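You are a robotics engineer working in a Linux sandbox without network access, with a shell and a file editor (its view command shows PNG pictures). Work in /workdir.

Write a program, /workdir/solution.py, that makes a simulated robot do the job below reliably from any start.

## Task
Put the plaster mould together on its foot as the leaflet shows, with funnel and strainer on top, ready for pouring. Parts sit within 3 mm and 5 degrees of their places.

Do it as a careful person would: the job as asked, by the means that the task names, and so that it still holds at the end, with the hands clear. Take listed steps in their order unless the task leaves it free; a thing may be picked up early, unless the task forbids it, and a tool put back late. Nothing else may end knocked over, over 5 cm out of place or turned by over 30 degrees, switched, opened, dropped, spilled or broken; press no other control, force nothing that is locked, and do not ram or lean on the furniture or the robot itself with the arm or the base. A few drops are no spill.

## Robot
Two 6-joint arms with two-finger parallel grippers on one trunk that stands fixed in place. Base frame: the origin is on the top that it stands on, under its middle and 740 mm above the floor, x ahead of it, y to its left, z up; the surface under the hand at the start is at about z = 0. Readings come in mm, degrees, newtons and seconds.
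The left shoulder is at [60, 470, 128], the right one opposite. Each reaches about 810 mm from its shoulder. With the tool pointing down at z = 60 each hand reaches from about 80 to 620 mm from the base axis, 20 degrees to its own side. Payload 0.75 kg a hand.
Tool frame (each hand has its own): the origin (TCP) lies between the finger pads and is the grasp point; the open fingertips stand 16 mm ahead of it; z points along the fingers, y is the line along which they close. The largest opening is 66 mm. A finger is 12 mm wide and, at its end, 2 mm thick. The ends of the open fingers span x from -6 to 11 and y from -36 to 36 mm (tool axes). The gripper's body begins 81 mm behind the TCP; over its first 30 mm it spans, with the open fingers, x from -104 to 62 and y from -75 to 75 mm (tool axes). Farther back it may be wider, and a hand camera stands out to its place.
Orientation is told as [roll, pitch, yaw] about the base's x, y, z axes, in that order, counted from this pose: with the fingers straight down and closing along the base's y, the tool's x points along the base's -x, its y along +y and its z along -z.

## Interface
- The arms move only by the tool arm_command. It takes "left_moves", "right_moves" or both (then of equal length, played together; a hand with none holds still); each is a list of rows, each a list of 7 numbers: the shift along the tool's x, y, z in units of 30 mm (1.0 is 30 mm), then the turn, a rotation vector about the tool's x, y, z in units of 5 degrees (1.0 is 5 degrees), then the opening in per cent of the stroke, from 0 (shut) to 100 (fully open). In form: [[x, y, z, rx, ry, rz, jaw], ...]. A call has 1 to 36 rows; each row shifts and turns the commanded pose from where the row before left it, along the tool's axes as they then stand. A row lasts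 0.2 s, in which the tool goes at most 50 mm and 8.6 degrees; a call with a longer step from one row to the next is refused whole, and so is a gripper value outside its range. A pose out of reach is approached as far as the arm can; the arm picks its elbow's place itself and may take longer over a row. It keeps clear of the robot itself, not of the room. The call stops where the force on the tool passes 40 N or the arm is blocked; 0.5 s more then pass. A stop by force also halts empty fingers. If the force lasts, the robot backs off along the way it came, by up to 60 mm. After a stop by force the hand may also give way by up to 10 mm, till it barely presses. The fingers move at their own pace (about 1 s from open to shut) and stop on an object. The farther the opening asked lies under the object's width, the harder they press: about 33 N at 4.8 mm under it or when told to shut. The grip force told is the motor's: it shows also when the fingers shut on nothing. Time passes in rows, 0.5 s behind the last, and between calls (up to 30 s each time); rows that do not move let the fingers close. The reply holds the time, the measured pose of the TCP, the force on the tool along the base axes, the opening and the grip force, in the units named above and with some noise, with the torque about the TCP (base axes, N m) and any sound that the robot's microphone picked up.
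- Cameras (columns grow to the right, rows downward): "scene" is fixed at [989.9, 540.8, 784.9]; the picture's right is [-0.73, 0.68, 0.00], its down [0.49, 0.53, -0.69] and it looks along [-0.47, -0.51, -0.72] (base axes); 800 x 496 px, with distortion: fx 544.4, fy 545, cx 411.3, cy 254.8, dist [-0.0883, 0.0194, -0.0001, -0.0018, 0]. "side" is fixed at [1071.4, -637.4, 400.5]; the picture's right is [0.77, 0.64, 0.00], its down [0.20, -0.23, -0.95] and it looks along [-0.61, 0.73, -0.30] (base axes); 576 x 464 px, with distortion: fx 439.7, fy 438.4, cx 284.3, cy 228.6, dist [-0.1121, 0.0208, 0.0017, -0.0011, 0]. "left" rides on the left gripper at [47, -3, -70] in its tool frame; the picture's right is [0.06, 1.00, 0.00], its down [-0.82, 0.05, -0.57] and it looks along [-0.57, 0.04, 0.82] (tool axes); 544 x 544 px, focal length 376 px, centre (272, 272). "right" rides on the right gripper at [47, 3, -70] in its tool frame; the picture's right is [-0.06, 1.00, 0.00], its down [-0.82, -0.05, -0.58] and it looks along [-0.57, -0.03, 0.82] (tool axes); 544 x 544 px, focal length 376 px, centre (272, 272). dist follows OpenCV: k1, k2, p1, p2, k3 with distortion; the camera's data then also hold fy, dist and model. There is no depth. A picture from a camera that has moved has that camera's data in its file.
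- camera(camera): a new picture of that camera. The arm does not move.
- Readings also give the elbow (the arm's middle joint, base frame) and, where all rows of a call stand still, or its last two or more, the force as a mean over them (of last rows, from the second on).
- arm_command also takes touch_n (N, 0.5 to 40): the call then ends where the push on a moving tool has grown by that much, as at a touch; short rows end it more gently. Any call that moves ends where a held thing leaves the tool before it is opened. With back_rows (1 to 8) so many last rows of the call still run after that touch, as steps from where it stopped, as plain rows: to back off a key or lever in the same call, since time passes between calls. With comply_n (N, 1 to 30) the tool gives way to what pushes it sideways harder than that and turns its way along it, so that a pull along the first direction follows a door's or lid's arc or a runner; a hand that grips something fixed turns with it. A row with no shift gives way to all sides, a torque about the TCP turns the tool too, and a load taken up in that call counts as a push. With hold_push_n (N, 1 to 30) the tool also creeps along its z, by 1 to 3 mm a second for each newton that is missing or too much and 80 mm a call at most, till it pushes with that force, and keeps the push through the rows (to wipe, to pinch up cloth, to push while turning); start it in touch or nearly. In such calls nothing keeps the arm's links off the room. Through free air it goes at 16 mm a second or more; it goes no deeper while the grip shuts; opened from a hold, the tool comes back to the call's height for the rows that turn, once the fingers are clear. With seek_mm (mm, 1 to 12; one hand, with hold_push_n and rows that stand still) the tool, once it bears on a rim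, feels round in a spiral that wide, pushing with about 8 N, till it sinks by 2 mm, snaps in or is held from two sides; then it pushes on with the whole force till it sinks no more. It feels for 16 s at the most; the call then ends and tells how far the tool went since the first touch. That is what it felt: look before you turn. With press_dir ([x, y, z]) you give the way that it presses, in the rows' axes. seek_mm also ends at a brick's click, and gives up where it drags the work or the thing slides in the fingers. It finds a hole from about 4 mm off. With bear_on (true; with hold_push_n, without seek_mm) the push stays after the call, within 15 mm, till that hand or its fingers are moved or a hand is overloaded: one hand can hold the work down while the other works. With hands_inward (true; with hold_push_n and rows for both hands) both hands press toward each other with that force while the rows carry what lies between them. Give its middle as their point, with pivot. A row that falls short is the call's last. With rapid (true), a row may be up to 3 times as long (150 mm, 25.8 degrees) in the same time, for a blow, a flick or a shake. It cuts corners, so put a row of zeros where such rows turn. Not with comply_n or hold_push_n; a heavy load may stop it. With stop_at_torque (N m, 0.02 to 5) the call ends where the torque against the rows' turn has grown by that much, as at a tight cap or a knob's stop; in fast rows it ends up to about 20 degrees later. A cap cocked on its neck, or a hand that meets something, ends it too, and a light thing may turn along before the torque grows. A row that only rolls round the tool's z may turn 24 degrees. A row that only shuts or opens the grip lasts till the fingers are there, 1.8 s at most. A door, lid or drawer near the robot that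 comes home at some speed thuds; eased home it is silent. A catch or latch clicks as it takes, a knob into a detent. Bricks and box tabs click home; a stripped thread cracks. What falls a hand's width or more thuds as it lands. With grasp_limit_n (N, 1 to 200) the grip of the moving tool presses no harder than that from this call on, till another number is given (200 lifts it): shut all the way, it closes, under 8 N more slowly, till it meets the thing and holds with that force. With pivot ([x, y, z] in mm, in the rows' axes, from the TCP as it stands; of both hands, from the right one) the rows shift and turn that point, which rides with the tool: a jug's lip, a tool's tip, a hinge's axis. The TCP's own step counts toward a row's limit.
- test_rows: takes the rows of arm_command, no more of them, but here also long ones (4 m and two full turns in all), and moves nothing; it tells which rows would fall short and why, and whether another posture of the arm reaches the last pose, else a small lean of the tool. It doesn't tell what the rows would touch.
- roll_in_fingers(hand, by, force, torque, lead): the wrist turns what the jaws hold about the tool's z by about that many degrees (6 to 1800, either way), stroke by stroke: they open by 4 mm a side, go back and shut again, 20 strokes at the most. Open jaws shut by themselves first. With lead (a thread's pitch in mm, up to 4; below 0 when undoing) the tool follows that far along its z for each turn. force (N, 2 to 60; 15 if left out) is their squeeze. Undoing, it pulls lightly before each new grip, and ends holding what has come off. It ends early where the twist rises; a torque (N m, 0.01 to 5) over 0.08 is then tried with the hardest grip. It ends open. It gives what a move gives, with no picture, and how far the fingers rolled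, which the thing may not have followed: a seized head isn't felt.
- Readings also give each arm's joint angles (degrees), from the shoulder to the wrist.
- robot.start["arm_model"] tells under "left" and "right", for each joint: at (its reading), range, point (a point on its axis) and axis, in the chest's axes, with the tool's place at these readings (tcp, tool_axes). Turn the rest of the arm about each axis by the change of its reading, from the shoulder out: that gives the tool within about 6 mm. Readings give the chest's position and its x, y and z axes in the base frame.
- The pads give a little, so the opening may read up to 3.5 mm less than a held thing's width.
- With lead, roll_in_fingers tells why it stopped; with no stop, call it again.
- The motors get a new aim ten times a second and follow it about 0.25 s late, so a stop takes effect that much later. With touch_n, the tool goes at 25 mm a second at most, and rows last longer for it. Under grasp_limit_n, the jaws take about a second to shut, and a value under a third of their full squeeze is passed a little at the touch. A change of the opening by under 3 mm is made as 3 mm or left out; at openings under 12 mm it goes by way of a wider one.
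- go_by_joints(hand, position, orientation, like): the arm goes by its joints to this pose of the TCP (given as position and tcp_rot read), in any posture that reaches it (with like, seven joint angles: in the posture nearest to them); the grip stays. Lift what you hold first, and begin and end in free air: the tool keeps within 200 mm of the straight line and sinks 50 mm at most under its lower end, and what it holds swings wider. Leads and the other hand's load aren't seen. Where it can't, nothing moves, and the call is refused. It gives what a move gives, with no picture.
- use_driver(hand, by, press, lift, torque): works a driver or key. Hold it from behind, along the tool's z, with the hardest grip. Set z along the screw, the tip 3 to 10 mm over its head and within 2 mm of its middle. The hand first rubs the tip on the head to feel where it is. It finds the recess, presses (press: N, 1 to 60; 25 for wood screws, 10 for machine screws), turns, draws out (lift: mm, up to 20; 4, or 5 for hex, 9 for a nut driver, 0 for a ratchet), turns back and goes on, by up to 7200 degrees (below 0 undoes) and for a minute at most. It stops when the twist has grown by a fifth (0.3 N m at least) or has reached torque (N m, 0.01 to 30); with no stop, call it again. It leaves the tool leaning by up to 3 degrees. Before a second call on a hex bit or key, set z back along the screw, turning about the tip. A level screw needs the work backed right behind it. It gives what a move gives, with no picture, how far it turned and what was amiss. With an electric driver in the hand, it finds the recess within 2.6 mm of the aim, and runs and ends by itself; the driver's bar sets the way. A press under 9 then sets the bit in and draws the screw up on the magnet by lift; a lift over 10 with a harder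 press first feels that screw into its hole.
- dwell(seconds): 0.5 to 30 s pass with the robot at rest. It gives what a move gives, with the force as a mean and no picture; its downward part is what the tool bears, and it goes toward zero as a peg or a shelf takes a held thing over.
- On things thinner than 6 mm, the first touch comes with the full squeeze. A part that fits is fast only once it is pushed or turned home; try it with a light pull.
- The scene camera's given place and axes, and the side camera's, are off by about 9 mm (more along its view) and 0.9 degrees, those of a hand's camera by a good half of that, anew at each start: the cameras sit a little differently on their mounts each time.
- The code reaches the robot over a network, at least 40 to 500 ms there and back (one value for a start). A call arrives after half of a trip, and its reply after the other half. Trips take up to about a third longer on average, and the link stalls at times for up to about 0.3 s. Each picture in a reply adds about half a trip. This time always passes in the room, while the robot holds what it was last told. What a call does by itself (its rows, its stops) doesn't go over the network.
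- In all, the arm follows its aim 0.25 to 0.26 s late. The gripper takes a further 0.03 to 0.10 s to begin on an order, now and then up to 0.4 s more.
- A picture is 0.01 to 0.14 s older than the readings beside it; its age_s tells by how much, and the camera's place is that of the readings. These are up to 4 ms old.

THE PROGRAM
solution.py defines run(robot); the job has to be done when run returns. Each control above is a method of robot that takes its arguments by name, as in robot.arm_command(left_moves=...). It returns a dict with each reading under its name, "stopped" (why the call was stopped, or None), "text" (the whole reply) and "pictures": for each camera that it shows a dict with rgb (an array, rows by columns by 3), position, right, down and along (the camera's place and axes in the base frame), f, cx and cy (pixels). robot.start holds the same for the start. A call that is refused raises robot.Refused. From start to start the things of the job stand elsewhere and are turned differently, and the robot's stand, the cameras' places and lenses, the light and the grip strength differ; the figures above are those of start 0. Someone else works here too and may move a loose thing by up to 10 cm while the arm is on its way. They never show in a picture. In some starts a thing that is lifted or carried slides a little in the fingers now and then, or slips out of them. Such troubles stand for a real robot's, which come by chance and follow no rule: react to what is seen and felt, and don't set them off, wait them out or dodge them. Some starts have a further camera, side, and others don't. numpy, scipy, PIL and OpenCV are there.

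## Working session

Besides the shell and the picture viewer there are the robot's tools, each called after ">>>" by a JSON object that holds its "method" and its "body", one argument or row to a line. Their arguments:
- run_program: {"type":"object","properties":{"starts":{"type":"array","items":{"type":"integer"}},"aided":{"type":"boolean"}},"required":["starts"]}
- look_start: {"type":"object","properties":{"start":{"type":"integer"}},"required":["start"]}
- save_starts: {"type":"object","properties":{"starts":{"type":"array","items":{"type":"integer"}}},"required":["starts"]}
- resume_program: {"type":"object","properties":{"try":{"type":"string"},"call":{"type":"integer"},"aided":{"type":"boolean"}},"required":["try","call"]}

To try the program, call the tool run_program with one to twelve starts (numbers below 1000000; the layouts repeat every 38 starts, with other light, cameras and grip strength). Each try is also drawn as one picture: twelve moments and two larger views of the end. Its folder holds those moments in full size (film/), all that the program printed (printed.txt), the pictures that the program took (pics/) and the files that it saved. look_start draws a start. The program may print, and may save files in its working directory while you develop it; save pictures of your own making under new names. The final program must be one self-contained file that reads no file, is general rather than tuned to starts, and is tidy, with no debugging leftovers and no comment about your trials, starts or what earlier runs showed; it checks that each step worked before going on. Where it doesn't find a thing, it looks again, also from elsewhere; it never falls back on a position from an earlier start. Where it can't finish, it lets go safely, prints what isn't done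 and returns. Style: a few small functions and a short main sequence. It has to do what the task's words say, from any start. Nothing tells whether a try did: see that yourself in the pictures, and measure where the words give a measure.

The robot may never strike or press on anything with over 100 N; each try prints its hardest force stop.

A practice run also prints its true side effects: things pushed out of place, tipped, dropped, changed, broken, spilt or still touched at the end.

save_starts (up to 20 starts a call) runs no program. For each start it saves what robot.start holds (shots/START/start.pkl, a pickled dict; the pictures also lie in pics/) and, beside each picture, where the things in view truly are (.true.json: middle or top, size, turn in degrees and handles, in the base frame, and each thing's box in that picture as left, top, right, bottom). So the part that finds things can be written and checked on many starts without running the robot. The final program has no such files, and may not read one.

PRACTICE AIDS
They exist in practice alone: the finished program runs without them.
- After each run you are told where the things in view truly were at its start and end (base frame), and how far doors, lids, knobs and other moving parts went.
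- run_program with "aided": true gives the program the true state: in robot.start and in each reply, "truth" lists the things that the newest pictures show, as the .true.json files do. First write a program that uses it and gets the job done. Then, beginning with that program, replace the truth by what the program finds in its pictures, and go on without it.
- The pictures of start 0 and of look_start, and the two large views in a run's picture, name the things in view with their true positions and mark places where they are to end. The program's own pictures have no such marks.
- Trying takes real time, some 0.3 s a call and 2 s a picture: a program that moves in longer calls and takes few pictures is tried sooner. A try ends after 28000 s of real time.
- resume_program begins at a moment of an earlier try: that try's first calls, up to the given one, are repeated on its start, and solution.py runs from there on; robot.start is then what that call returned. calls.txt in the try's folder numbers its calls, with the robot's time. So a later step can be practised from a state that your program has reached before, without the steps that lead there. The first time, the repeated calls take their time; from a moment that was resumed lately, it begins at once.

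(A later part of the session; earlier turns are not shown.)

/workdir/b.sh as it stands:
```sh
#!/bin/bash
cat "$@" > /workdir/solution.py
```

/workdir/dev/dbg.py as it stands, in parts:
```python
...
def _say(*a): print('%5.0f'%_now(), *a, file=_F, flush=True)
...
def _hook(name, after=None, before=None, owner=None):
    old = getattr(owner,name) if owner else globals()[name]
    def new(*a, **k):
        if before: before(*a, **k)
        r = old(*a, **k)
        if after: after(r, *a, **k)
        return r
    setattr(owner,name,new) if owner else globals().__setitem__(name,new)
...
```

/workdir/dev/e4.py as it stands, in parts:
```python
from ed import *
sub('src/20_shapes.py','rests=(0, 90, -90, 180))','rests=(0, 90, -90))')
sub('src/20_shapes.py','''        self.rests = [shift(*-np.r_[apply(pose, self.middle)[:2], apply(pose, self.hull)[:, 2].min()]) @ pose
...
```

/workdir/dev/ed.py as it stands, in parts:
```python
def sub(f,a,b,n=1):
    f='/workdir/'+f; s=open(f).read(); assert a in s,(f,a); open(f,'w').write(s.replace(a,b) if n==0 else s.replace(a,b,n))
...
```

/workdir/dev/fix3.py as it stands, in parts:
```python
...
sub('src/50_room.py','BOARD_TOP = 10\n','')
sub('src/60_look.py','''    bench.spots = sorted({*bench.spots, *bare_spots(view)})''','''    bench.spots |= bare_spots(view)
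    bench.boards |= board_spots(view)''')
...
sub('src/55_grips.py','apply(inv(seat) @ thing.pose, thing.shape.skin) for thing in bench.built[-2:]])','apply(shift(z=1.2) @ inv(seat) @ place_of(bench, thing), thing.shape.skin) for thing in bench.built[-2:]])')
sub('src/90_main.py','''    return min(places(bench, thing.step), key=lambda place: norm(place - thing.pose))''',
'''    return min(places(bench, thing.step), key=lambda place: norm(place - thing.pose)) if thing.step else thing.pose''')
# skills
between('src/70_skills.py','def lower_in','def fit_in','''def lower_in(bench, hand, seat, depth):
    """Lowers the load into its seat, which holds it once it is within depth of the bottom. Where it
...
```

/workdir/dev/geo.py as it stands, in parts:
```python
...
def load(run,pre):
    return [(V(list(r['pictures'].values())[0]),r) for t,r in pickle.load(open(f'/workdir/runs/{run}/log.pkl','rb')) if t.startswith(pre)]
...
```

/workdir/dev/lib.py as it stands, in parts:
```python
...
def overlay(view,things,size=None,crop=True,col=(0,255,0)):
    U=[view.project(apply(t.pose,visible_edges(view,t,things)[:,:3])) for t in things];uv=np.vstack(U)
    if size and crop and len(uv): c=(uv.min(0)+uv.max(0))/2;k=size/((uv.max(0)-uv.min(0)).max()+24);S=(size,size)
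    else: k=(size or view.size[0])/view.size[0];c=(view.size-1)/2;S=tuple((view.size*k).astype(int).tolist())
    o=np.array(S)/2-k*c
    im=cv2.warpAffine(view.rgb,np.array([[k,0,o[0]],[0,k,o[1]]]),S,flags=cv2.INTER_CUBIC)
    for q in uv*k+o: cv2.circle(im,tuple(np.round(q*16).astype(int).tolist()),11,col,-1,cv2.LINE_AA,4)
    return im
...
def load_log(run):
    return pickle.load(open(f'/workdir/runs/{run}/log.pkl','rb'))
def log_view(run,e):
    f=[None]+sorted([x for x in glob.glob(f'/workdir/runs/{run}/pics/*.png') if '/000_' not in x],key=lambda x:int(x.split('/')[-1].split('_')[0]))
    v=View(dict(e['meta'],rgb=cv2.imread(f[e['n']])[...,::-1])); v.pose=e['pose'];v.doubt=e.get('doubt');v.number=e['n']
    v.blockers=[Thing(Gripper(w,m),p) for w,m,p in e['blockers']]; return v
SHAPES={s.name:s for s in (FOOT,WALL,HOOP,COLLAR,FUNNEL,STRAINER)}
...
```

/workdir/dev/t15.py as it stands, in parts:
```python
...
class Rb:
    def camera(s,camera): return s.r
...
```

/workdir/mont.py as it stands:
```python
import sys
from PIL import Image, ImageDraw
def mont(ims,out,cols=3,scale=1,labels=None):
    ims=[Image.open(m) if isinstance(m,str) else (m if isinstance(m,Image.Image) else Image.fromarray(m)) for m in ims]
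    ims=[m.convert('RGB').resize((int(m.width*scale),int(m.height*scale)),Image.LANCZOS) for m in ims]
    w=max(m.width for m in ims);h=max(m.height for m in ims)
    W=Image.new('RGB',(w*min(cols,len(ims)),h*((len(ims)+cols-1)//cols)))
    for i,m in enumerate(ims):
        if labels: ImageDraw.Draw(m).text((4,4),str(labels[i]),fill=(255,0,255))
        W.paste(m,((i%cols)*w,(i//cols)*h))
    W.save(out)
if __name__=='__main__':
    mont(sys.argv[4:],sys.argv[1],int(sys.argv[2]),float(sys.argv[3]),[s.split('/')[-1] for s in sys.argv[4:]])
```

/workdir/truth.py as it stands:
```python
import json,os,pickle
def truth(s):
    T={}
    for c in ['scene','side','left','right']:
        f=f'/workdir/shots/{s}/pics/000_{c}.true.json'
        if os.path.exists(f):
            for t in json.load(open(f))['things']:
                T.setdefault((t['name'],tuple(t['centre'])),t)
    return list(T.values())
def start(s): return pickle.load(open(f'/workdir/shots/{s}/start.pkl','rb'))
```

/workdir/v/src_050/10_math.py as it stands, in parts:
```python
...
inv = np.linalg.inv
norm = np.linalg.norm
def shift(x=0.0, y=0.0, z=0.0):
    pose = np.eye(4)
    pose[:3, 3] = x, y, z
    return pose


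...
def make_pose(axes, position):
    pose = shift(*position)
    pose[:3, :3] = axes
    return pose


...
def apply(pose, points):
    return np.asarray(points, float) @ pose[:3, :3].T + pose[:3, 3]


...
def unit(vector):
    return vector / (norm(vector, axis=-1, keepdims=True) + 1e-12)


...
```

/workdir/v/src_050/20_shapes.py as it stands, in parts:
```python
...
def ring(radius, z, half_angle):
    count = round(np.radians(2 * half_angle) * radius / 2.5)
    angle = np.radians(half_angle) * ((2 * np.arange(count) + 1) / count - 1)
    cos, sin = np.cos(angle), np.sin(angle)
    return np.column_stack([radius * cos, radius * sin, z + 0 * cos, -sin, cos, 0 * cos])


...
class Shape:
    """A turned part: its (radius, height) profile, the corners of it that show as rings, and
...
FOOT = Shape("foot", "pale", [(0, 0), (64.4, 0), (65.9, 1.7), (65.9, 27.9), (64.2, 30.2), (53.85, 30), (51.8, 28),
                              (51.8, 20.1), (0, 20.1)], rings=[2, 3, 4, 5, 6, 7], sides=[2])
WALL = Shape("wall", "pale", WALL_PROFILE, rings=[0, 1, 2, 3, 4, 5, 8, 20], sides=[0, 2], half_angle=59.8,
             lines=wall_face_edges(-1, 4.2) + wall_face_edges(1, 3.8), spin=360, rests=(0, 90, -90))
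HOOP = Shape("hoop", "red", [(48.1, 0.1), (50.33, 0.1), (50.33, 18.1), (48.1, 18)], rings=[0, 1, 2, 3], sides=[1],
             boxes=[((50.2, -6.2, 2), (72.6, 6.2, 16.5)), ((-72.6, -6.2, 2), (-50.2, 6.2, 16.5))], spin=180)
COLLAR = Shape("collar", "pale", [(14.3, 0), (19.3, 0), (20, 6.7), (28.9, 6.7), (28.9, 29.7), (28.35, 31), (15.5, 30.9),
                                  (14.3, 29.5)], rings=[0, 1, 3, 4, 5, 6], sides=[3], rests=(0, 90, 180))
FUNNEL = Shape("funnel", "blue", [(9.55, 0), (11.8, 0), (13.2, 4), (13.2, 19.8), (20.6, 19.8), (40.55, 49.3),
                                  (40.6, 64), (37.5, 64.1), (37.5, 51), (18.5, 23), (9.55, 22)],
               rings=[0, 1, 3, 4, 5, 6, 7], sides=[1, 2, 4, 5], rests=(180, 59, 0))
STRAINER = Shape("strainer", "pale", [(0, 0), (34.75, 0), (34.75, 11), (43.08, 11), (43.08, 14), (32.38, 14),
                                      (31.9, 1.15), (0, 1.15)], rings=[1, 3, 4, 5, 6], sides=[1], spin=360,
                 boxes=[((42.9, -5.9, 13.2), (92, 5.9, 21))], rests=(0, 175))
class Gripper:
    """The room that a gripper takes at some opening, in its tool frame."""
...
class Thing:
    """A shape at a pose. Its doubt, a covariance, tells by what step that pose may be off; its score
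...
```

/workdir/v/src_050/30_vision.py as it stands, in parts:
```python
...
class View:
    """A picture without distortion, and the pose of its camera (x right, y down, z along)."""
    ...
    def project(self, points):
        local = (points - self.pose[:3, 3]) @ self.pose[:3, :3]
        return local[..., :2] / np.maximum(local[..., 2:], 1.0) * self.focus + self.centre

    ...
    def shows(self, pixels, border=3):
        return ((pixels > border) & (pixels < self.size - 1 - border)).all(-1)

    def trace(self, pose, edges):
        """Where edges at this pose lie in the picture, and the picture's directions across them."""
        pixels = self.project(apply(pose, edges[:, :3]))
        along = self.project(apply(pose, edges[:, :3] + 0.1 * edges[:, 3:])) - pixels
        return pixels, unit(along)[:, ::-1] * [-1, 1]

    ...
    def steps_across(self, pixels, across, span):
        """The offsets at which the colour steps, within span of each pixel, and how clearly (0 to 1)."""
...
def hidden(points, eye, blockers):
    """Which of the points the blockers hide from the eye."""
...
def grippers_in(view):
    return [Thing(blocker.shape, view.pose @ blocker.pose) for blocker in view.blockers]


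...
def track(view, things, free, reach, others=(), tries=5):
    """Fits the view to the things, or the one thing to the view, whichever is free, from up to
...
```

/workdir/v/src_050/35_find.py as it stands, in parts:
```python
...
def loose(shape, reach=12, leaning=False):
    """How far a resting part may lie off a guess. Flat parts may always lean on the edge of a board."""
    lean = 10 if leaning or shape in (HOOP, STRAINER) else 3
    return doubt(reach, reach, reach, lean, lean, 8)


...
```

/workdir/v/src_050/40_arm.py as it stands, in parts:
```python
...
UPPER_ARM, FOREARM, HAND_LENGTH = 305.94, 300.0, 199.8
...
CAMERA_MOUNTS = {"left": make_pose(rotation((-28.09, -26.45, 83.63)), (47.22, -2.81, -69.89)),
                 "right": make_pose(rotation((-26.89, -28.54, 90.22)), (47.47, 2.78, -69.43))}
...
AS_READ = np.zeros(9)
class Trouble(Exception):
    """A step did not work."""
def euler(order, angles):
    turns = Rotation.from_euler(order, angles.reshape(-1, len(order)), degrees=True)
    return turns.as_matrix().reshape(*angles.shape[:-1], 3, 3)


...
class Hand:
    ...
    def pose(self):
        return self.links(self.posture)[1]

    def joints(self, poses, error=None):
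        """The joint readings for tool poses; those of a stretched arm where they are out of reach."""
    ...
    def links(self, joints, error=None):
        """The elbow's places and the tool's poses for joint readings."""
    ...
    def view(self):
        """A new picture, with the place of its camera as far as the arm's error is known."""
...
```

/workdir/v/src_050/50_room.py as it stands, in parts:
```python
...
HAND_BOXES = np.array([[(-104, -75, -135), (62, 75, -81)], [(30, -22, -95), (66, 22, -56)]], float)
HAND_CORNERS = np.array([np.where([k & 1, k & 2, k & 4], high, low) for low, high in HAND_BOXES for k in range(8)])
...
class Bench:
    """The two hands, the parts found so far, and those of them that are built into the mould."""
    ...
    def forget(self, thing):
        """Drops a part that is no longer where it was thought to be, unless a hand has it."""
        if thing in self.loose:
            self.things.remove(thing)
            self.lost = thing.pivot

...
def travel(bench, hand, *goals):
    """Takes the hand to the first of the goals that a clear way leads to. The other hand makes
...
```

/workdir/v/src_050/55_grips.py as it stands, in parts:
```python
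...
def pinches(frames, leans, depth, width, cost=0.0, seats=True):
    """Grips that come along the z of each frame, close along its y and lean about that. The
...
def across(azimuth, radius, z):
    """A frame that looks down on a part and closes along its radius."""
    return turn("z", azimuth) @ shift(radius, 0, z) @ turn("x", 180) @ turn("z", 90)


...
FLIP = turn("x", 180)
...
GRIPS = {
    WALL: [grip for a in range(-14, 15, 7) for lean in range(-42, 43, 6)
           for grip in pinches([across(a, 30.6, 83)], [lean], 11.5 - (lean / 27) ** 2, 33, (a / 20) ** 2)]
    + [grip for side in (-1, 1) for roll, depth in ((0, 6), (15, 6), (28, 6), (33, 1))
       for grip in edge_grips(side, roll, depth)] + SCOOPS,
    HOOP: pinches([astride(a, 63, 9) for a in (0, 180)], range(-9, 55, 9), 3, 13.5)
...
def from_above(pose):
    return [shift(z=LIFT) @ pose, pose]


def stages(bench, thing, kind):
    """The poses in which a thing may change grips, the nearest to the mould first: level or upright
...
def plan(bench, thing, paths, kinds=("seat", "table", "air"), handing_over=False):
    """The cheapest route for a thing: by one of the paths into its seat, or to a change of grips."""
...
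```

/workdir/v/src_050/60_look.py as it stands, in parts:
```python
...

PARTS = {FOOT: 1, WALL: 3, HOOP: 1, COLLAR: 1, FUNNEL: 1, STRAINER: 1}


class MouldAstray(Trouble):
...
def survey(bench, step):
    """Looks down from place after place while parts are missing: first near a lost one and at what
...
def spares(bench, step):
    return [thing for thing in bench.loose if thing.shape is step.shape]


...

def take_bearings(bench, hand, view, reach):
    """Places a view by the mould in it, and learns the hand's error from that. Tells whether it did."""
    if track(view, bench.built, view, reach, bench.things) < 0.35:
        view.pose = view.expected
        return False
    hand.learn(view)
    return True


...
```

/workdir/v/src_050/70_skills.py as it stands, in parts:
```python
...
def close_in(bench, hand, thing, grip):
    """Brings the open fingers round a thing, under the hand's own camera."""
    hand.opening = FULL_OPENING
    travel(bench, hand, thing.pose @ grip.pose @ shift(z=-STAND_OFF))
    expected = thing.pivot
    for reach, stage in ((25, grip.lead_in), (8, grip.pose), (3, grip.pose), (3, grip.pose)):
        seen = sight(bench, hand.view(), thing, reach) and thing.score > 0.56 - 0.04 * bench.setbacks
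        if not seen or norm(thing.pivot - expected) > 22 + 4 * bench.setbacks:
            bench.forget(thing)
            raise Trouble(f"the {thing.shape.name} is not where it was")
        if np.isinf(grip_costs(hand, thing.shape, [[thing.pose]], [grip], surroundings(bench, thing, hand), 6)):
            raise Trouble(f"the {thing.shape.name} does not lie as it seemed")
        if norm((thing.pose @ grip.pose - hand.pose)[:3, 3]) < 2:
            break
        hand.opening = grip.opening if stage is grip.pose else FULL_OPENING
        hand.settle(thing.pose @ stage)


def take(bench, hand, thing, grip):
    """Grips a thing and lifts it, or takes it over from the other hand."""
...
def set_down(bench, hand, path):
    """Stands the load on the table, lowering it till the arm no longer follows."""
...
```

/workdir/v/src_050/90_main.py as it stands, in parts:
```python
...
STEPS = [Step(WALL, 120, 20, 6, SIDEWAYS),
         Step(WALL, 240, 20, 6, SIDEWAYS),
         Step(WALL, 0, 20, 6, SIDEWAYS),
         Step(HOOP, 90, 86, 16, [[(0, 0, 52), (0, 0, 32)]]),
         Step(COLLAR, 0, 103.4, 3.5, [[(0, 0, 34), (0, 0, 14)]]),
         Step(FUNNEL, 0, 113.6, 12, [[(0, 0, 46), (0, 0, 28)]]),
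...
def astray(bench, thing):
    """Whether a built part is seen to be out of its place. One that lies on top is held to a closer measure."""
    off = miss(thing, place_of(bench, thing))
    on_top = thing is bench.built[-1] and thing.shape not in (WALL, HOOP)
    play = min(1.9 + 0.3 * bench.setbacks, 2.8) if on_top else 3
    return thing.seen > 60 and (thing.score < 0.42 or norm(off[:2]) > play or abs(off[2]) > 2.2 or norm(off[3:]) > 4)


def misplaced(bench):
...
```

```bash
cd /workdir; cp -r src v/src_050b 2>/dev/null; python - <<'EOF'
import sys; sys.path.insert(0,'dev')
from ed import *
sub('src/20_shapes.py','''COLLAR = Shape("collar", "pale", [(14.3, 0), (19.3, 0), (20, 6.7), (28.9, 6.7), (28.9, 29.7), (28.35, 31), (15.5, 30.9),
                                  (14.3, 29.5)], rings=[0, 1, 3, 4, 5, 6], sides=[3], rests=(0, 90, 180))''','''COLLAR = Shape("collar", "pale", [(14.3, 0), (20.6, 0), (21.2, 6.7), (28.9, 6.7), (28.9, 29.7), (28.35, 31),
                                  (15.5, 30.9), (14.3, 29.5)], rings=[0, 1, 3, 4, 5, 6], sides=[3], rests=(0, 90, 180))''')
EOF
cd dev; cat > t82.py <<'EOF'
from lib import *
import json
OVER=shift(z=37.7)@FLIP
OLD=Shape("collar", "pale", [(14.3, 0), (19.3, 0), (20, 6.7), (28.9, 6.7), (28.9, 29.7), (28.35, 31), (15.5, 30.9),(14.3, 29.5)], rings=[0, 1, 3, 4, 5, 6], sides=[3], rests=(0, 90, 180))
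RING=ring(20.9,0,180)
def ringscore(view,t):
    pts=apply(t.pose,RING[:,:3]); keep=~hidden(pts,view.pivot,grippers_in(view))
    if keep.sum()<10: return np.nan
    px,ac=view.trace(t.pose,RING[keep])
    where,clear=view.steps_across(px,ac,3)
    return np.minimum(clear.max(1),1).mean()
def test(view,thing,others=()):
    """thing: the plain end faces the camera"""
    o=Thing(OLD,thing.pose,loose(COLLAR,4)); so=track(view,[o],o,4,others)
    a=Thing(COLLAR,thing.pose,loose(COLLAR,4)); sa=track(view,[a],a,4,others)
    b=Thing(COLLAR,a.pose@OVER,loose(COLLAR,6)); r0=ringscore(view,b); sb=track(view,[b],b,6,others)
    steep=unit(apply(inv(a.pose),view.pivot)-(0,0,19))[2]
    return np.array([so,sa,sb,sb-sa,r0,ringscore(view,b),steep,norm(a.pivot-view.pivot)])
if __name__=='__main__':
  P='../runs/050_start515/pics/'
  for n,p in pickle.load(open('/tmp/flipposes.pkl','rb')):
    m=json.load(open(P+n+'.json')); v=View(dict(m,rgb=cv2.imread(P+n+'.png')[...,::-1])); v.blockers=[Thing(Gripper(57 if n=='225_left' else 66,1.5),inv(CAMERA_MOUNTS[n.split('_')[1]]))]
    print(n,test(v,Thing(COLLAR,p@OVER)))
  res=[]
  for f in sorted(glob.glob('../runs/04*/log.pkl')):
    run=f.split('/')[2]
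    L=load_log(run)
    for k,e in enumerate(L[:-1]):
        tr=[t for t in e['truth'] if t['name']=='pouring collar']; c=[t for t in L[k+1]['things'] if t[0]=='collar']
        if not tr or not c: continue
        if tr[0]['tilt']>20: continue
        if any(t[0]=='funnel' and t[2] for t in e['things']) or any(t[3] or t[4] for t in e['things'] if t[0]!='collar'): continue
        th=Thing(COLLAR,c[0][1]); 
        if norm(th.pivot-tr[0]['centre'])>20 or th.pose[2,2]<0.8: continue
        try: v=log_view(run,e)
        except Exception: continue
        d=norm(th.pivot-v.pivot)
        if d>480 or not v.shows(v.project(th.pivot),30): continue
        others=[Thing(SHAPES[t[0]],t[1]) for t in e['things'] if t[0]!='collar']
        kind='built' if c[0][2] else 'held' if c[0][3] or c[0][4] else 'loose'
        r=test(v,th,others)
        if r[1]>0.45: res.append((kind,r,run,e['n']))
  pickle.dump(res,open('/tmp/flip2.pkl','wb'))
  for kind in ('loose','held','built'):
      for name,sel in (('near steep',lambda r:r[7]<200 and r[6]>0.8),('near oblique',lambda r:r[7]<330 and r[6]<=0.8),('far',lambda r:r[7]>=330 or r[7]>=200 and r[6]>0.8)):
        R=np.array([r[1] for r in res if r[0]==kind and sel(r[1])])
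        if len(R): print(kind,name,len(R),'old/new',R[:,:2].mean(0),*[np.nanpercentile(R[:,j],[50,90,99,100]) for j in (3,4,5)])
EOF
time python t82.py
```

```text
193_left [  0.68   0.68   0.89   0.21   1.     1.     1.   143.73]
197_left [  0.68   0.68   0.89   0.2    0.99   0.99   1.   125.46]
199_left [  0.66   0.66   0.88   0.22   0.92   0.98   0.99 102.76]
217_left [  0.64   0.64   0.84   0.2    1.     1.     0.98 150.91]
222_left [  0.59   0.59   0.94   0.35   0.95   1.     0.99 102.92]
225_left [  0.56   0.56   0.93   0.37   0.97   0.99   0.99 103.28]
256_left [  0.69   0.69   0.88   0.18   1.     1.     1.   155.97]
257_right [  0.5    0.5    0.7    0.2    0.88   0.99   0.68 214.54]
253_right [  0.5    0.5    0.73   0.23   0.91   1.     0.65 213.64]
231_right [  0.52   0.52   0.8    0.28   0.91   0.95   0.56 189.81]
189_left [  0.73   0.73   0.82   0.1    1.     0.99   0.88 460.97]
212_left [  0.72   0.72   0.84   0.12   1.     1.     0.92 403.38]
loose near steep 45 old/new [0.8 0.8] [-0.26 -0.06  0.06  0.08] [0.11 0.18 0.22 0.23] [0.11 0.18 0.22 0.24]
loose near oblique 24 old/new [0.8 0.8] [-0.15  0.03  0.13  0.15] [0.4  0.61 0.73 0.75] [0.45 0.61 1.   1.  ]
loose far 36 old/new [0.81 0.81] [-0.23 -0.19 -0.1  -0.09] [0.26 0.57 0.81 0.87] [0.23 0.54 0.89 0.91]
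held near oblique 31 old/new [0.82 0.82] [-0.26 -0.19 -0.02  0.04] [0.59 0.74 0.77 0.78] [0.66 0.74 0.8  0.82]
built near steep 17 old/new [0.7 0.7] [-0.24 -0.18 -0.18 -0.18] [0.06 0.11 0.11 0.11] [0.07 0.11 0.13 0.13]
built near oblique 49 old/new [0.78 0.78] [-0.21 -0.18 -0.16 -0.15] [0.68 0.76 0.79 0.81] [0.64 0.71 0.78 0.78]
built far 1 old/new [0.75 0.75] [-0.23 -0.23 -0.23 -0.23] [0.56 0.56 0.56 0.56] [0.5 0.5 0.5 0.5]
real	1m9.214s
user	1m6.519s
sys	0m2.539s
```

```bash
cd /workdir/dev; cat > t83.py <<'EOF'
from t82 import *
res=pickle.load(open('/tmp/flip2.pkl','rb')); ims=[]
for kind,r,run,n in sorted(res,key=lambda x:-x[1][3])[:8]:
    print(kind,run,n,r)
    L=load_log(run); k=[i for i,e in enumerate(L) if e['n']==n][0]; e=L[k]; v=log_view(run,e)
    th=Thing(COLLAR,[t for t in L[k+1]['things'] if t[0]=='collar'][0][1],loose(COLLAR,4)); track(v,[th],th,4)
    ims.append(overlay(v,[th],370))
cv2.imwrite('../v/o1.png',np.vstack([np.hstack(ims[:4]),np.hstack(ims[4:])])[...,::-1])
EOF
python t83.py
```

```text
loose 049_start37 42 [  0.76   0.76   0.9    0.15    nan    nan   0.8  129.52]
loose 049_start37 41 [  0.77   0.77   0.85   0.08    nan    nan   0.84 137.18]
loose 049_start12 44 [  0.77   0.77   0.83   0.07    nan    nan   0.79 139.75]
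held 049_start61 66 [  0.55   0.55   0.6    0.04   0.49   0.71   0.62 215.62]
loose 040_start421 54 [  0.8    0.8    0.84   0.04    nan    nan   0.85 146.7 ]
loose 040_start421 55 [  0.8    0.8    0.84   0.04   0.23   0.18   0.81 135.12]
loose 049_start9 45 [  0.78   0.78   0.81   0.03   0.09   0.15   0.75 141.18]
loose 049_start17 50 [  0.77   0.77   0.79   0.02   0.13   0.06   0.78 145.89]
```

View /workdir/v/o1.png

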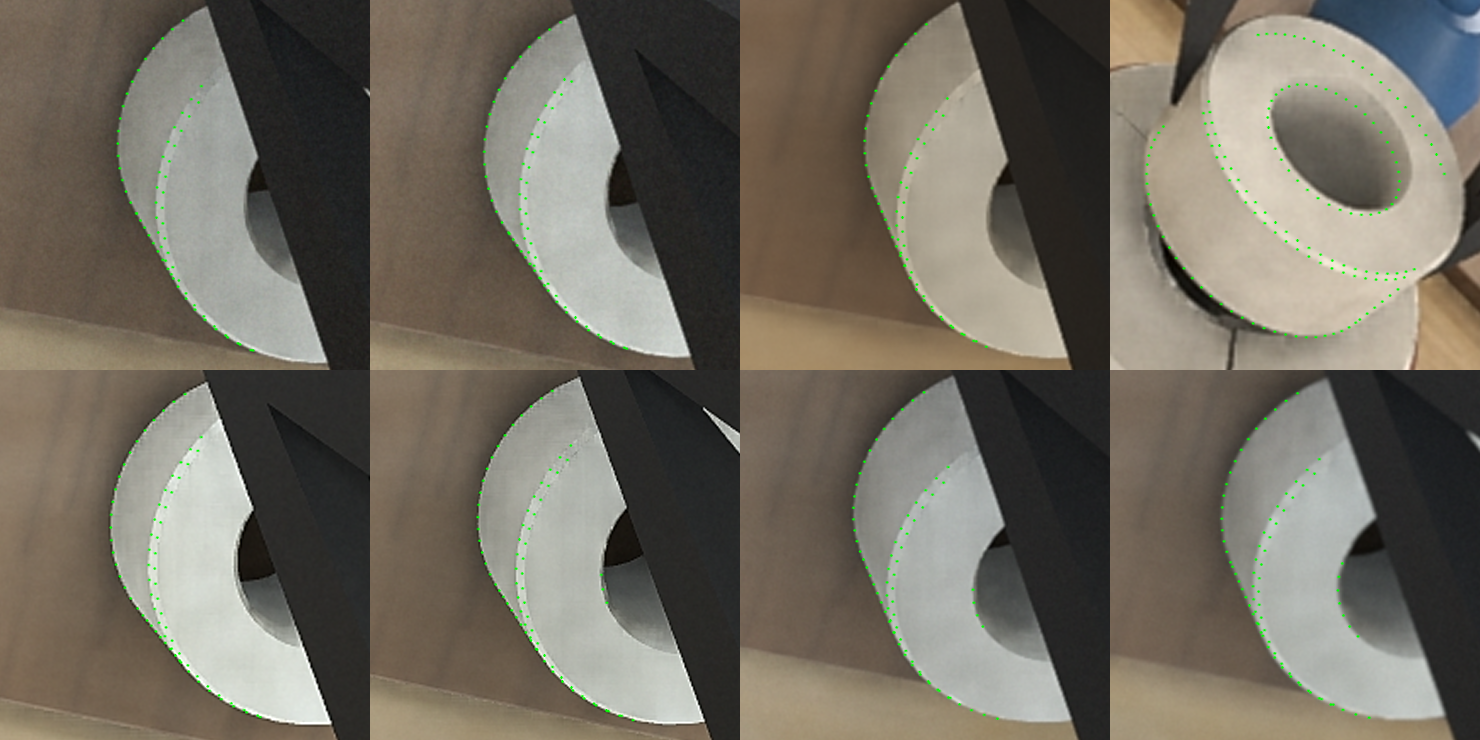

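```bash
cd /workdir; python - <<'EOF'
import sys; sys.path.insert(0,'dev')
from ed import *
sub('src/60_look.py','''def take_bearings(bench, hand, view, reach):''','''def turned_over(bench, view, thing):
    """Whether a view shows the collar the other way up than was thought. Its two ends look much alike."""
    if thing.shape is not COLLAR:
        return False
    others = [other for other in bench.things if other is not thing]
    twins = [Thing(COLLAR, pose, loose(COLLAR, 6)) for pose in (thing.pose, thing.pose @ END_FOR_END)]
    as_thought, other_way = (track(view, [twin], twin, 6, others) for twin in twins)
    return other_way > max(as_thought + 0.11, 0.62) and twins[1].seen > 100


def take_bearings(bench, hand, view, reach):''')
sub('src/60_look.py','''PARTS = {FOOT: 1, WALL: 3, HOOP: 1, COLLAR: 1, FUNNEL: 1, STRAINER: 1}
''','''PARTS = {FOOT: 1, WALL: 3, HOOP: 1, COLLAR: 1, FUNNEL: 1, STRAINER: 1}
END_FOR_END = shift(z=37.7) @ FLIP    # turns the collar over and leaves its thick part in place
''')
sub('src/70_skills.py','''        if not seen or norm(thing.pivot - expected) > 22 + 4 * bench.setbacks:''','''        if turned_over(bench, hand.last_view, thing):
            thing.pose = thing.pose @ END_FOR_END
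            raise Trouble(f"the {thing.shape.name} lies the other way up")
        if not seen or norm(thing.pivot - expected) > 22 + 4 * bench.setbacks:''')
sub('src/90_main.py','''    play = min(1.9 + 0.3 * bench.setbacks, 2.8) if on_top else 3
''','''    play = min(1.9 + 0.3 * bench.setbacks, 2.8) if on_top else 3
    if on_top and any(turned_over(bench, hand.last_view, thing) for hand in bench.hands):
        return True
''')
EOF
cat dev/dbg.py; cat dev/t73.py; sed -n '248,268p' runs/050_start517/calls.txt | cut -c1-260; cat runs/050_start517/printed.txt
```

```text
# ================= development hooks (not part of the final program)
import pickle, time, traceback, os
np.set_printoptions(suppress=True, precision=1, linewidth=220)
DBG = dict(n=0, truth=[], bench=None, log=[])
_SH={'mould foot':(FOOT,(0,0,15),0),'mould wall':(WALL,(12.6,25.2,45),60),'mould hoop':(HOOP,(0,0,9),0),'pouring collar':(COLLAR,(0,0,15.25),0),'slip funnel':(FUNNEL,(0,0,32),0),'slip strainer':(STRAINER,(26,0,10.5),0)}
def _now(): return max(h.reading['time'] for h in DBG['bench'].hands) if DBG['bench'] else 0
_F=open('dbg.txt','w')
def _say(*a): print('%5.0f'%_now(), *a, file=_F, flush=True)
def _p(T): return '%s yaw %.1f tilt %.1f'%(T[:3,3], bearing(T[:,0]), tilt_of(T))
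def _shot(view, things, tag):
    k=1.5; im=cv2.resize(view.rgb,None,fx=k,fy=k,interpolation=cv2.INTER_CUBIC)
    for t in things:
        for q in view.project(apply(t.pose,visible_edges(view,t,DBG['bench'].things)[:,:3]))*k+0.25:
            cv2.circle(im,tuple(np.round(q*16).astype(int).tolist()),12,(0,255,0),-1,cv2.LINE_AA,4)
    cv2.imwrite('d%03d_%s.jpg'%(view.number,tag),im[...,::-1],[1,88])
def _hook(name, after=None, before=None, owner=None):
    old = getattr(owner,name) if owner else globals()[name]
    def new(*a, **k):
        if before: before(*a, **k)
        r = old(*a, **k)
        if after: after(r, *a, **k)
        return r
    setattr(owner,name,new) if owner else globals().__setitem__(name,new)
class _Spy:
    def __init__(s, robot): s._r=robot; s.start=robot.start; s.Refused=robot.Refused; s.calls=0
    def __getattr__(s, name):
        def call(**k):
            r=getattr(s._r,name)(**k); s.calls+=1; DBG['calls']=s.calls
            if 'truth' in r: DBG['truth']=r['truth']
            if r.get('stopped'): _say('STOPPED',name,r['stopped'])
            for l in r.get('text','').split('\n'):
                if 'out of reach' in l: _say('SOUND REACH call',s.calls,l[-130:].replace('out of reach, approached as far as the arm can',''))
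                if 'sound' in l or 'heard' in l: _say('SOUND',l)
            if name=='arm_command': DBG['texts']=DBG.get('texts',[])[-3:]+[r.get('text','')]
            if name=='camera': DBG['pic']=r['pictures'][k['camera']]
            return r
        return call
def _view(v,hand):
    DBG['n']+=1; v.number=DBG['n']
    DBG['log'].append(dict(n=v.number,call=DBG['calls'],side=hand.side,pose=v.pose,posture=hand.posture,error=hand.error,mount=hand.mount,doubt=v.doubt,truth=DBG['truth'],meta={k:x for k,x in DBG['pic'].items() if k!='rgb'},
        blockers=[(b.shape.width,b.shape.margin,b.pose) for b in v.blockers],things=[(t.shape.name,t.pose,t in DBG['bench'].built,t is hand.load,t is hand.other.load) for t in DBG['bench'].things]))
def _truth(thing):
    c=[t for t in DBG['truth'] if t['name'] in _SH and _SH[t['name']][0] is thing.shape]
    if not c: return ''
    sh,mid,y=_SH[c[0]['name']]; p=apply(thing.pose@turn('z',-y),mid); t=min(c,key=lambda t:norm(t['centre']-p))
    f=[t for t in DBG['truth'] if t['name']=='mould foot']; b=DBG['bench'].built
    o=np.subtract(f[0]['centre'],b[0].pivot) if f and b else 0
    return 'est-true %s yaw %.1f truetilt %s'%(p+o-t['centre'], wrap(bearing(thing.pose[:,0])-y-t['yaw'],sh.spin) if sh.spin else 0, t['tilt'])
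_hook('__init__',lambda r,b,robot: DBG.update(bench=b),owner=Bench)
_hook('view',_view,owner=Hand)
_hook('survey_view',lambda v,b,h:(_shot(h.last_view,b.things,'survey'),_say('survey',h.last_view.number,h.side,h.error,[t.shape.name for t in b.things])))
_hook('survey',lambda r,b,*a,**k:DBG['n']>DBG['n0'] and [_say('   ',t.shape.name,_p(t.pose),'%.2f'%t.score,_truth(t)) for t in b.things if t not in b.built[1:]],lambda *a,**k:DBG.update(n0=DBG['n']))
def _sight(r,b,v,t,reach,*a,**k):
    _shot(v,[t],'sight'); _say(' sight',v.number,t.shape.name,'%.2f'%t.score,'moved',step_between(DBG['was'],t.pose,t.pivot),_truth(t))
_hook('sight',_sight,lambda b,v,t,*a,**k: DBG.update(was=t.pose))
def _locate(v,b,h,reach,*a,**k):
    if reach>8: _shot(v,b.built,'locate'); _say(' locate',v.number,h.side,h.error,[round(t.score,2) for t in b.built])
_hook('locate',_locate)
_hook('drag',lambda r,b,t,ro:_say('SHOVE from',t.pivot,bearing(t.pose[:3,2]),step_between(ro.path[0],ro.path[-1],t.pivot)))
_hook('plan',lambda r,b,t,*a,**k:_say('PLAN none',t.shape.name,_p(t.pose)) if not r.hand else _say('PLAN',t.shape.name,r.kind,r.hand.side,'cost %.2f'%r.cost,'grip','az %.0f'%bearing(r.grip.pose[:3,3]),'lean %.0f'%(180-tilt_of(r.grip.pose)),'goal',_p(r.path[-1]),'call',DBG.get('calls')))
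_hook('measure',lambda r,b,u:[(_shot(h.last_view,b.built+u,'both'),_say('   both',[round(t.score,2) for t in b.built+u],h.load.seen,_truth(h.load))) for h in b.hands if h.load])
_hook('set_opening',lambda r,h,o:_say(' jaw',h.side,'%.0f'%o,'->',h.width),owner=Hand)
_hook('watch',lambda r,b,h,*a,**k:_say('   at',(inv(b.built[0].pose)@h.load.pose)[:3,3],'yaw %.1f tilt %.1f'%(bearing(h.load.pose[:,0]),tilt_of(h.load.pose)),'w',h.width,'trim',h.trim+h.sag))
_hook('misplaced',lambda r,b,*a,**k:[_shot(h.last_view,b.built,'measure') for h in b.hands]+[_say('  built',t.shape.name,_p(inv(b.built[0].pose)@t.pose),'%.2f'%t.score,t.seen,_truth(t),'WRONG'*(t in r)) for t in b.built[1:]])
_hook('__init__',lambda r,e,*a:_say('TROUBLE',*a,'call',DBG.get('calls')),owner=Trouble)
def _follow(r,h,path,**k):
    q=np.array(h.reading[h.side+'_joint angles']); e=h.pose[:3,3]-h.links(path[-1])[1][:3,3]
    DBG['moves'].append(dict(call=DBG['calls'],side=h.side,path=path,q0=DBG['q0'],got=h.joints(h.pose),q=q,aim=h.aim,read=h.read_pose,trim=h.trim,sag=h.sag,error=h.error,F=h.reading[h.side+'_contact_force'],load=h.load and h.load.shape.name))
    if DBG.get('verbose'): _say('      mv',DBG['calls'],h.side[0],len(path),'dq',path[-1]-DBG['q0'],'miss q',h.joints(h.pose)-path[-1],'xyz',e,'q',path[-1])
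DBG['moves']=[]; DBG['verbose']=0
_hook('follow',lambda r,h,p,*a,**k:_follow(r,h,p),lambda h,*a,**k: DBG.update(q0=h.joints(h.pose)),owner=Hand)
_fol=Hand.follow
def _follow2(h,path,*a,**k):
    try: return _fol(h,path,*a,**k)
    except Trouble as t:
        _follow(None,h,path)
        if 'falls short' in str(t): _say('TEXTS',*[x[:420].replace('\n',' | ')+'\n' for x in DBG['texts']])
        raise
Hand.follow=_follow2
_hook('recover',None,lambda b,t: isinstance(t,Trouble) or _say('TROUBLE Error',''.join(traceback.format_exception(t))))
_travel=travel
def travel(b,h,*goals):
    try: return _travel(b,h,*goals)
    except Trouble as t:
        if 'no clear' in str(t) and h.side in str(t):
            pickle.dump(dict(side=h.side,goals=goals,votes=b.votes,hands=[dict(reading={k:v for k,v in x.reading.items() if k not in('pictures','truth')},error=x.error,mount=x.mount,grasp=x.grasp) for x in b.hands],
              things=[(t.shape.name,t.pose,t in b.built,[t is x.load for x in b.hands]) for t in b.things]),open('blocked%03d.pkl'%DBG['calls'],'wb'))
        raise
_run=run
def run(robot):
    t0=time.process_time()
    try: _run(_Spy(robot))
    except Exception: _say(traceback.format_exc()); print(traceback.format_exc()[-400:])
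    pickle.dump(DBG['log'],open('log.pkl','wb')); pickle.dump(DBG['moves'],open('moves.pkl','wb')); _say('END cpu %.0f'%(time.process_time()-t0),'views',DBG['n'])
from lib import *
src=''.join(open(f).read() for f in sorted(glob.glob('/workdir/src/[1-9]*.py')))
open('/workdir/solution.py','w').write(src+'''
class Spy:
    def __init__(s,r): s.r=r; s.start=r.start; s.t=r.start['time']
    def arm_command(s,**k):
        t=s.r.test_rows(**k)['text']
        r=s.r.arm_command(**k); print(len(k['left_moves']),'rows %.1f s'%(r['time']-s.t),r['left_joint angles'],r['stopped'],[l for l in r['text'].split('\\n') if not l.startswith(('left_','right_','time','chest','left joints'))],'TEST',t[:400]); s.t=r['time']; return r
def run(robot):
    np.set_printoptions(precision=1,suppress=True)
    print([l for l in robot.start['text'].split('\\n') if not l.startswith(('right_','chest'))])
    h=Hand.__new__(Hand); h.robot,h.side,h.reading=Spy(robot),'left',robot.start
    h.shoulder=np.array([60.2,470,128]); h.error=AS_READ; h.aim=h.read_pose; h.load=None; h.opening=66
    h.trim,h.sag=np.zeros(6),np.zeros(6)
    print(h.posture)
    try: h.swing([np.array([-54,-15,147,44,54,65.])])
    except Trouble as t: print(t)
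    print(h.posture)
''')
248 535.9 s arm_command
249 538.0 s arm_command
250 538.1 s camera
251 538.5 s camera
252 548.6 s arm_command
253 553.4 s arm_command
254 555.3 s arm_command
255 557.3 s arm_command
256 559.4 s arm_command
257 561.7 s arm_command
258 563.1 s arm_command
259 565.1 s arm_command
260 567.4 s arm_command
261 568.5 s arm_command
262 570.4 s arm_command
263 572.4 s arm_command
264 580.2 s arm_command
265 580.4 s camera
266 582.3 s arm_command
267 582.3 s camera
268 584.1 s arm_command
Trouble: the wall cannot be brought over its seat
Trouble: the left arm falls short
Trouble: the left arm falls short
Trouble: the left arm falls short
The mould is ready for pouring.
```

```bash
cd /workdir; cat > solution.py <<'EOF'
def run(robot):
    print(robot.start['text'])
    for c in ('scene','side'):
        try: robot.camera(camera=c)
        except robot.Refused: pass
EOF
cat > dev/drop3.py <<'EOF'


# ================= fault injection: stand the collar on its head first
MIRROR=Shape("collar","pale",[(r,37.7-z-6.7) for r,z in COLLAR.profile.tolist()],rings=[0,1,3,4,5,6],sides=[3],rests=(0,90,180))
GRIPS[MIRROR]=pinches([across(a,0,13) for a in range(0,360,15)],(0,12,24,36,48),4,58)+pinches([across(a,0,11)@FLIP for a in range(0,360,15)],(0,24,48,70,90),4,58,seats=False)
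INJ=dict(done=False)
def _upend(b,step):
    if INJ['done'] or step.shape is not INJ_WHEN: return
    survey(b,STEPS[4]); thing=spares(b,STEPS[4])[0]; INJ['done']=True
    thing.shape=MIRROR; thing.pose=thing.pose@shift(z=31)@FLIP
    paths=[from_above(p) for p in stages(b,thing,'table')][::6]
    try:
        route=plan(b,thing,paths)
        for _ in range(10):
            hand,ho=route.hand,False
            if hand.load is not thing: take(b,hand,thing,route.grip)
            elif route.kind=='air': travel(b,hand,route.path[-1]@hand.grasp); ho=True
            else:
                set_down(b,hand,route.path)
                if route.kind=='seat': break
            route=plan(b,thing,paths,handing_over=ho)
    finally:
        for h in b.hands:
            if h.load is thing: h.grasp=shift(z=31)@FLIP@h.grasp
        thing.shape=COLLAR; thing.pose=thing.pose@shift(z=31)@FLIP; b.forget(thing)
    _say('INJECT upended',_p(thing.pose))
_hook('install',None,_upend)
INJ_WHEN=WALL
EOF
```

```text
(no output)
```

>>> {"method": "resume_program", "body": {
  "try": "050_start517",
  "call": 253
}}

```text
start 517: the program ran to its end; ended at 554 s after 2 calls; force stops 0; side effects: none; picture: runs/051_start517/film.png
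truly, at the start (base frame, mm): mould foot middle [470.0, -10.0, 15.0], turned 90.0 degrees; mould wall middle [548.0, -410.0, 55.0], turned -137.0 degrees; mould wall middle [497.0, -249.0, 55.0], turned -170.0 degrees; mould wall middle [394.0, -347.0, 55.0], turned 50.0 degrees; mould hoop middle [635.0, 313.0, 19.0], turned 4.0 degrees; pouring collar middle [510.0, 350.0, 25.0], turned 90.0 degrees; slip funnel middle [460.0, 225.0, 42.0], turned 180.0 degrees; slip strainer middle [336.0, 377.0, 21.0], turned -158.0 degrees; mould leaflet middle [184.0, -5.0, 133.0], turned 91.0 degrees; mould fittings board middle [495.0, 280.0, 5.0], turned 90.0 degrees; mould wall board middle [495.0, -300.0, 5.0], turned 90.0 degrees
truly, at the end (base frame, mm): mould foot middle [471.0, -9.0, 15.0], turned 89.0 degrees; mould wall middle [500.0, -7.0, 65.0], turned -58.0 degrees; mould wall middle [455.0, 15.0, 65.0], turned 61.0 degrees; mould wall middle [459.0, -34.0, 65.0], turned -180.0 degrees; mould hoop middle [472.0, -9.0, 95.0], turned -89.0 degrees; pouring collar middle [472.0, -9.0, 119.0], turned 93.0 degrees; slip funnel middle [472.0, -8.0, 146.0], turned 3.0 degrees; slip strainer middle [336.0, 377.0, 21.0], turned -158.0 degrees; mould leaflet middle [184.0, -5.0, 133.0], turned 91.0 degrees; mould fittings board middle [495.0, 280.0, 5.0], turned 90.0 degrees; mould wall board middle [495.0, -300.0, 5.0], turned 90.0 degrees
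time: 553.4
left_position: [219.4, 401.6, 61.6]
left_tcp_rot: [11.1, 13.2, -85.4]
left_contact_force: [4.7, -4.9, 0.1]
left_ft_torque: [0.16, 0.23, 0.18]
left_width: 65.8
left_grip_force: 0.0
left_joint angles: [43.0, -25.5, 0.0, 150.5, -20.1, 58.7, -32.7]
left_elbow: [4.9, 522.0, 424.0]
left hand out of reach, approached as far as the arm can: row 21 (row 21: the arm would meet the robot's body; short by 1.0 mm and 3.0 degrees)
right_position: [437.6, -46.6, 219.5]
right_tcp_rot: [-4.4, 34.5, 176.3]
right_contact_force: [2.6, 3.5, -2.0]
right_ft_torque: [0.06, -0.06, 0.1]
right_width: 18.2
right_grip_force: 0.1
right_joint angles: [57.6, 27.8, 0.0, 58.8, -28.6, 73.1, -116.7]
right_elbow: [163.0, -307.0, 365.9]
left joints allow a turn about the tool's z of: [140.0, -200.0]
chest position: [0.0, 0.1, 128.0]
chest axes: [[1.0, 0.0, 0.0], [0.0, 1.0, 0.0], [0.0, 0.0, 1.0]]
```

```bash
cd /workdir; ./b.sh src/[1-9]*.py; ls runs/051_start517/pics; grep -n "tool_out" src/*.py; diff -r v/src_050 src
```

```text
295_scene.json
295_scene.png
296_side.json
296_side.png
src/50_room.py:93:    tool_out, wrist_out = norm(np.array([poses[:, :2, 3], wrists[:, :2]]) - hand.shoulder[:2], axis=2)
src/50_room.py:95:    return np.min([around, lowest - BOARD_TOP + 4, tool_out - 150, wrist_out - 20], 0)
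diff -r v/src_050/20_shapes.py src/20_shapes.py
103,104c103,104
< COLLAR = Shape("collar", "pale", [(14.3, 0), (19.3, 0), (20, 6.7), (28.9, 6.7), (28.9, 29.7), (28.35, 31), (15.5, 30.9),
<                                   (14.3, 29.5)], rings=[0, 1, 3, 4, 5, 6], sides=[3], rests=(0, 90, 180))
---
> COLLAR = Shape("collar", "pale", [(14.3, 0), (20.6, 0), (21.2, 6.7), (28.9, 6.7), (28.9, 29.7), (28.35, 31),
>                                   (15.5, 30.9), (14.3, 29.5)], rings=[0, 1, 3, 4, 5, 6], sides=[3], rests=(0, 90, 180))
diff -r v/src_050/60_look.py src/60_look.py
3a4
> END_FOR_END = shift(z=37.7) @ FLIP    # turns the collar over and leaves its thick part in place
138a140,149
> 
> 
> def turned_over(bench, view, thing):
>     """Whether a view shows the collar the other way up than was thought. Its two ends look much alike."""
>     if thing.shape is not COLLAR:
>         return False
>     others = [other for other in bench.things if other is not thing]
>     twins = [Thing(COLLAR, pose, loose(COLLAR, 6)) for pose in (thing.pose, thing.pose @ END_FOR_END)]
>     as_thought, other_way = (track(view, [twin], twin, 6, others) for twin in twins)
>     return other_way > max(as_thought + 0.11, 0.62) and twins[1].seen > 100
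diff -r v/src_050/70_skills.py src/70_skills.py
18a19,21
>         if turned_over(bench, hand.last_view, thing):
>             thing.pose = thing.pose @ END_FOR_END
>             raise Trouble(f"the {thing.shape.name} lies the other way up")
diff -r v/src_050/90_main.py src/90_main.py
98a99,100
>     if on_top and any(turned_over(bench, hand.last_view, thing) for hand in bench.hands):
>         return True
```

```bash
cd /workdir; python mont.py v/m1.png 2 1.2 runs/051_start517/pics/295_scene.png runs/051_start517/pics/296_side.png; cd dev; cat > t84.py <<'EOF'
from lib import *
# how near the shoulder axis do tools go in logged runs, and where did "out of reach" come
rows=[]
for f in sorted(glob.glob('../runs/04*/moves.pkl')):
    run=f.split('/')[2]; M=pickle.load(open(f,'rb'))
    class Rb: pass
    rb=Rb(); rb.start=start(int(run.split('start')[1])%38); b=Bench(rb)
    for m in M:
        h=b.hands[m['side']=='right']; P=h.links(m['path'],AS_READ)[1]
        C=(P[:,:3,:3]@HAND_CORNERS.T).transpose(0,2,1)+P[:,None,:3,3]
        loc=(h.shoulder*[1,1,0]+np.array([[0,0,z] for z in range(0,200,20)])-P[:,None,:3,3])@P[:,:3,:3]
        gap=np.min([norm(np.maximum(0,np.maximum(lo-loc,loc-hi)),axis=-1) for lo,hi in HAND_BOXES],(0,2))
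        t=norm(P[:,:2,3]-h.shoulder[:2],axis=1)
        rows.append((gap.min(),t.min(),run,m['call'],m['path'][gap.argmin()].round()))
for r in sorted(rows,key=lambda r:r[0])[:25]: print(r)
h=b.hands[0]; P=make_pose(euler('xyz',np.array([11.1,13.2,-85.4]))*[-1,1,-1],(219.4,401.6,61.6))
loc=(h.shoulder*[1,1,0]+np.array([[0,0,z] for z in range(0,200,20)])-P[:3,3])@P[:3,:3]
print(np.min([norm(np.maximum(0,np.maximum(lo-loc,loc-hi)),axis=-1) for lo,hi in HAND_BOXES],0),norm(P[:2,3]-h.shoulder[:2]),h.joints(P,AS_READ),apply(P,(0,0,-HAND_LENGTH))-h.shoulder)
EOF
python t84.py; grep -h "SOUND REACH" ../runs/04*/dbg.txt | cut -c1-170 | head -20
```

```text
(np.float64(68.6719874282932), np.float64(210.36159637799233), '044_start441', 203, array([-48., -28., 161.,  50.,  41.,  65.]))
(np.float64(68.68166924346937), np.float64(210.79182134783943), '049_start23', 214, array([-47., -28., 161.,  50.,  41.,  65.]))
(np.float64(69.59567130564315), np.float64(188.30350119563664), '049_start23', 200, array([-57., -30., 161.,  46.,  47.,  59.]))
(np.float64(70.08246451950856), np.float64(196.87704349149865), '044_start23', 195, array([-56., -30., 160.,  44.,  47.,  62.]))
(np.float64(70.75439827635968), np.float64(197.0600591295561), '044_start441', 189, array([-55., -29., 159.,  44.,  48.,  65.]))
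(np.float64(70.89316733632533), np.float64(213.71338566300707), '043_start441', 236, array([-48., -32., 158.,  46.,  46.,  71.]))
(np.float64(86.4685670847352), np.float64(153.28784745909246), '043_start441', 218, array([-22., -21., 142.,  13.,  77.,  51.]))
(np.float64(111.02873878831632), np.float64(253.78705916998456), '044_start23', 218, array([-46., -41., 149.,  49.,  47.,  66.]))
(np.float64(117.95311904199109), np.float64(230.32403962437945), '040_start423', 192, array([-22., -24., 146.,  -7.,  45.,  35.]))
(np.float64(118.25123730496304), np.float64(228.75261559938045), '040_start423', 190, array([-21., -23., 146.,  -7.,  47.,  36.]))
(np.float64(124.24271079886908), np.float64(231.8570187657329), '040_start423', 194, array([-24., -19., 148.,  -7.,  40.,  33.]))
(np.float64(124.9459325998186), np.float64(242.23470142776245), '049_start23', 202, array([-52., -13., 149.,  50.,  49.,  62.]))
(np.float64(125.11753782675268), np.float64(254.9302851007303), '044_start23', 213, array([-47., -11., 149.,  51.,  46.,  65.]))
(np.float64(125.14227059157129), np.float64(247.80665557711174), '044_start23', 198, array([-52., -13., 149.,  50.,  49.,  62.]))
(np.float64(125.14227059157129), np.float64(247.91976577357326), '044_start23', 199, array([-52., -13., 149.,  50.,  49.,  62.]))
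(np.float64(125.14227059157164), np.float64(242.24378476379582), '044_start23', 197, array([-52., -13., 149.,  50.,  49.,  62.]))
(np.float64(125.65028307036881), np.float64(247.559114554632), '043_start441', 221, array([-52., -13., 149.,  49.,  49.,  62.]))
(np.float64(125.65028307036899), np.float64(246.1703239158302), '043_start441', 220, array([-52., -13., 149.,  49.,  49.,  62.]))
(np.float64(125.650283070369), np.float64(247.5591145546322), '043_start441', 222, array([-52., -13., 149.,  49.,  49.,  62.]))
(np.float64(125.84466262009151), np.float64(244.00362307537296), '044_start441', 191, array([-51., -13., 149.,  49.,  49.,  62.]))
(np.float64(125.84466262009153), np.float64(247.89666446596547), '044_start441', 193, array([-51., -13., 149.,  49.,  49.,  62.]))
(np.float64(125.84466262009175), np.float64(247.8966644659656), '044_start441', 192, array([-51., -13., 149.,  49.,  49.,  62.]))
(np.float64(126.19406305412448), np.float64(248.5690153724861), '043_start441', 224, array([-51., -12., 149.,  50.,  48.,  61.]))
(np.float64(126.24937549895735), np.float64(230.13357148070864), '049_start102', 300, array([ -6., -20., 147., -17.,  45., -87.]))
(np.float64(126.29525127434489), np.float64(249.21914711970962), '044_start23', 201, array([-51., -13., 149.,  50.,  48.,  61.]))
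[157.24 139.86 123.28 107.86  94.19  83.11  75.79  73.16  72.26  71.84] 173.4558156995608 [-42.97 -25.59 150.57  20.06  58.76  32.67] [ 124.65 -116.11  124.48]
```

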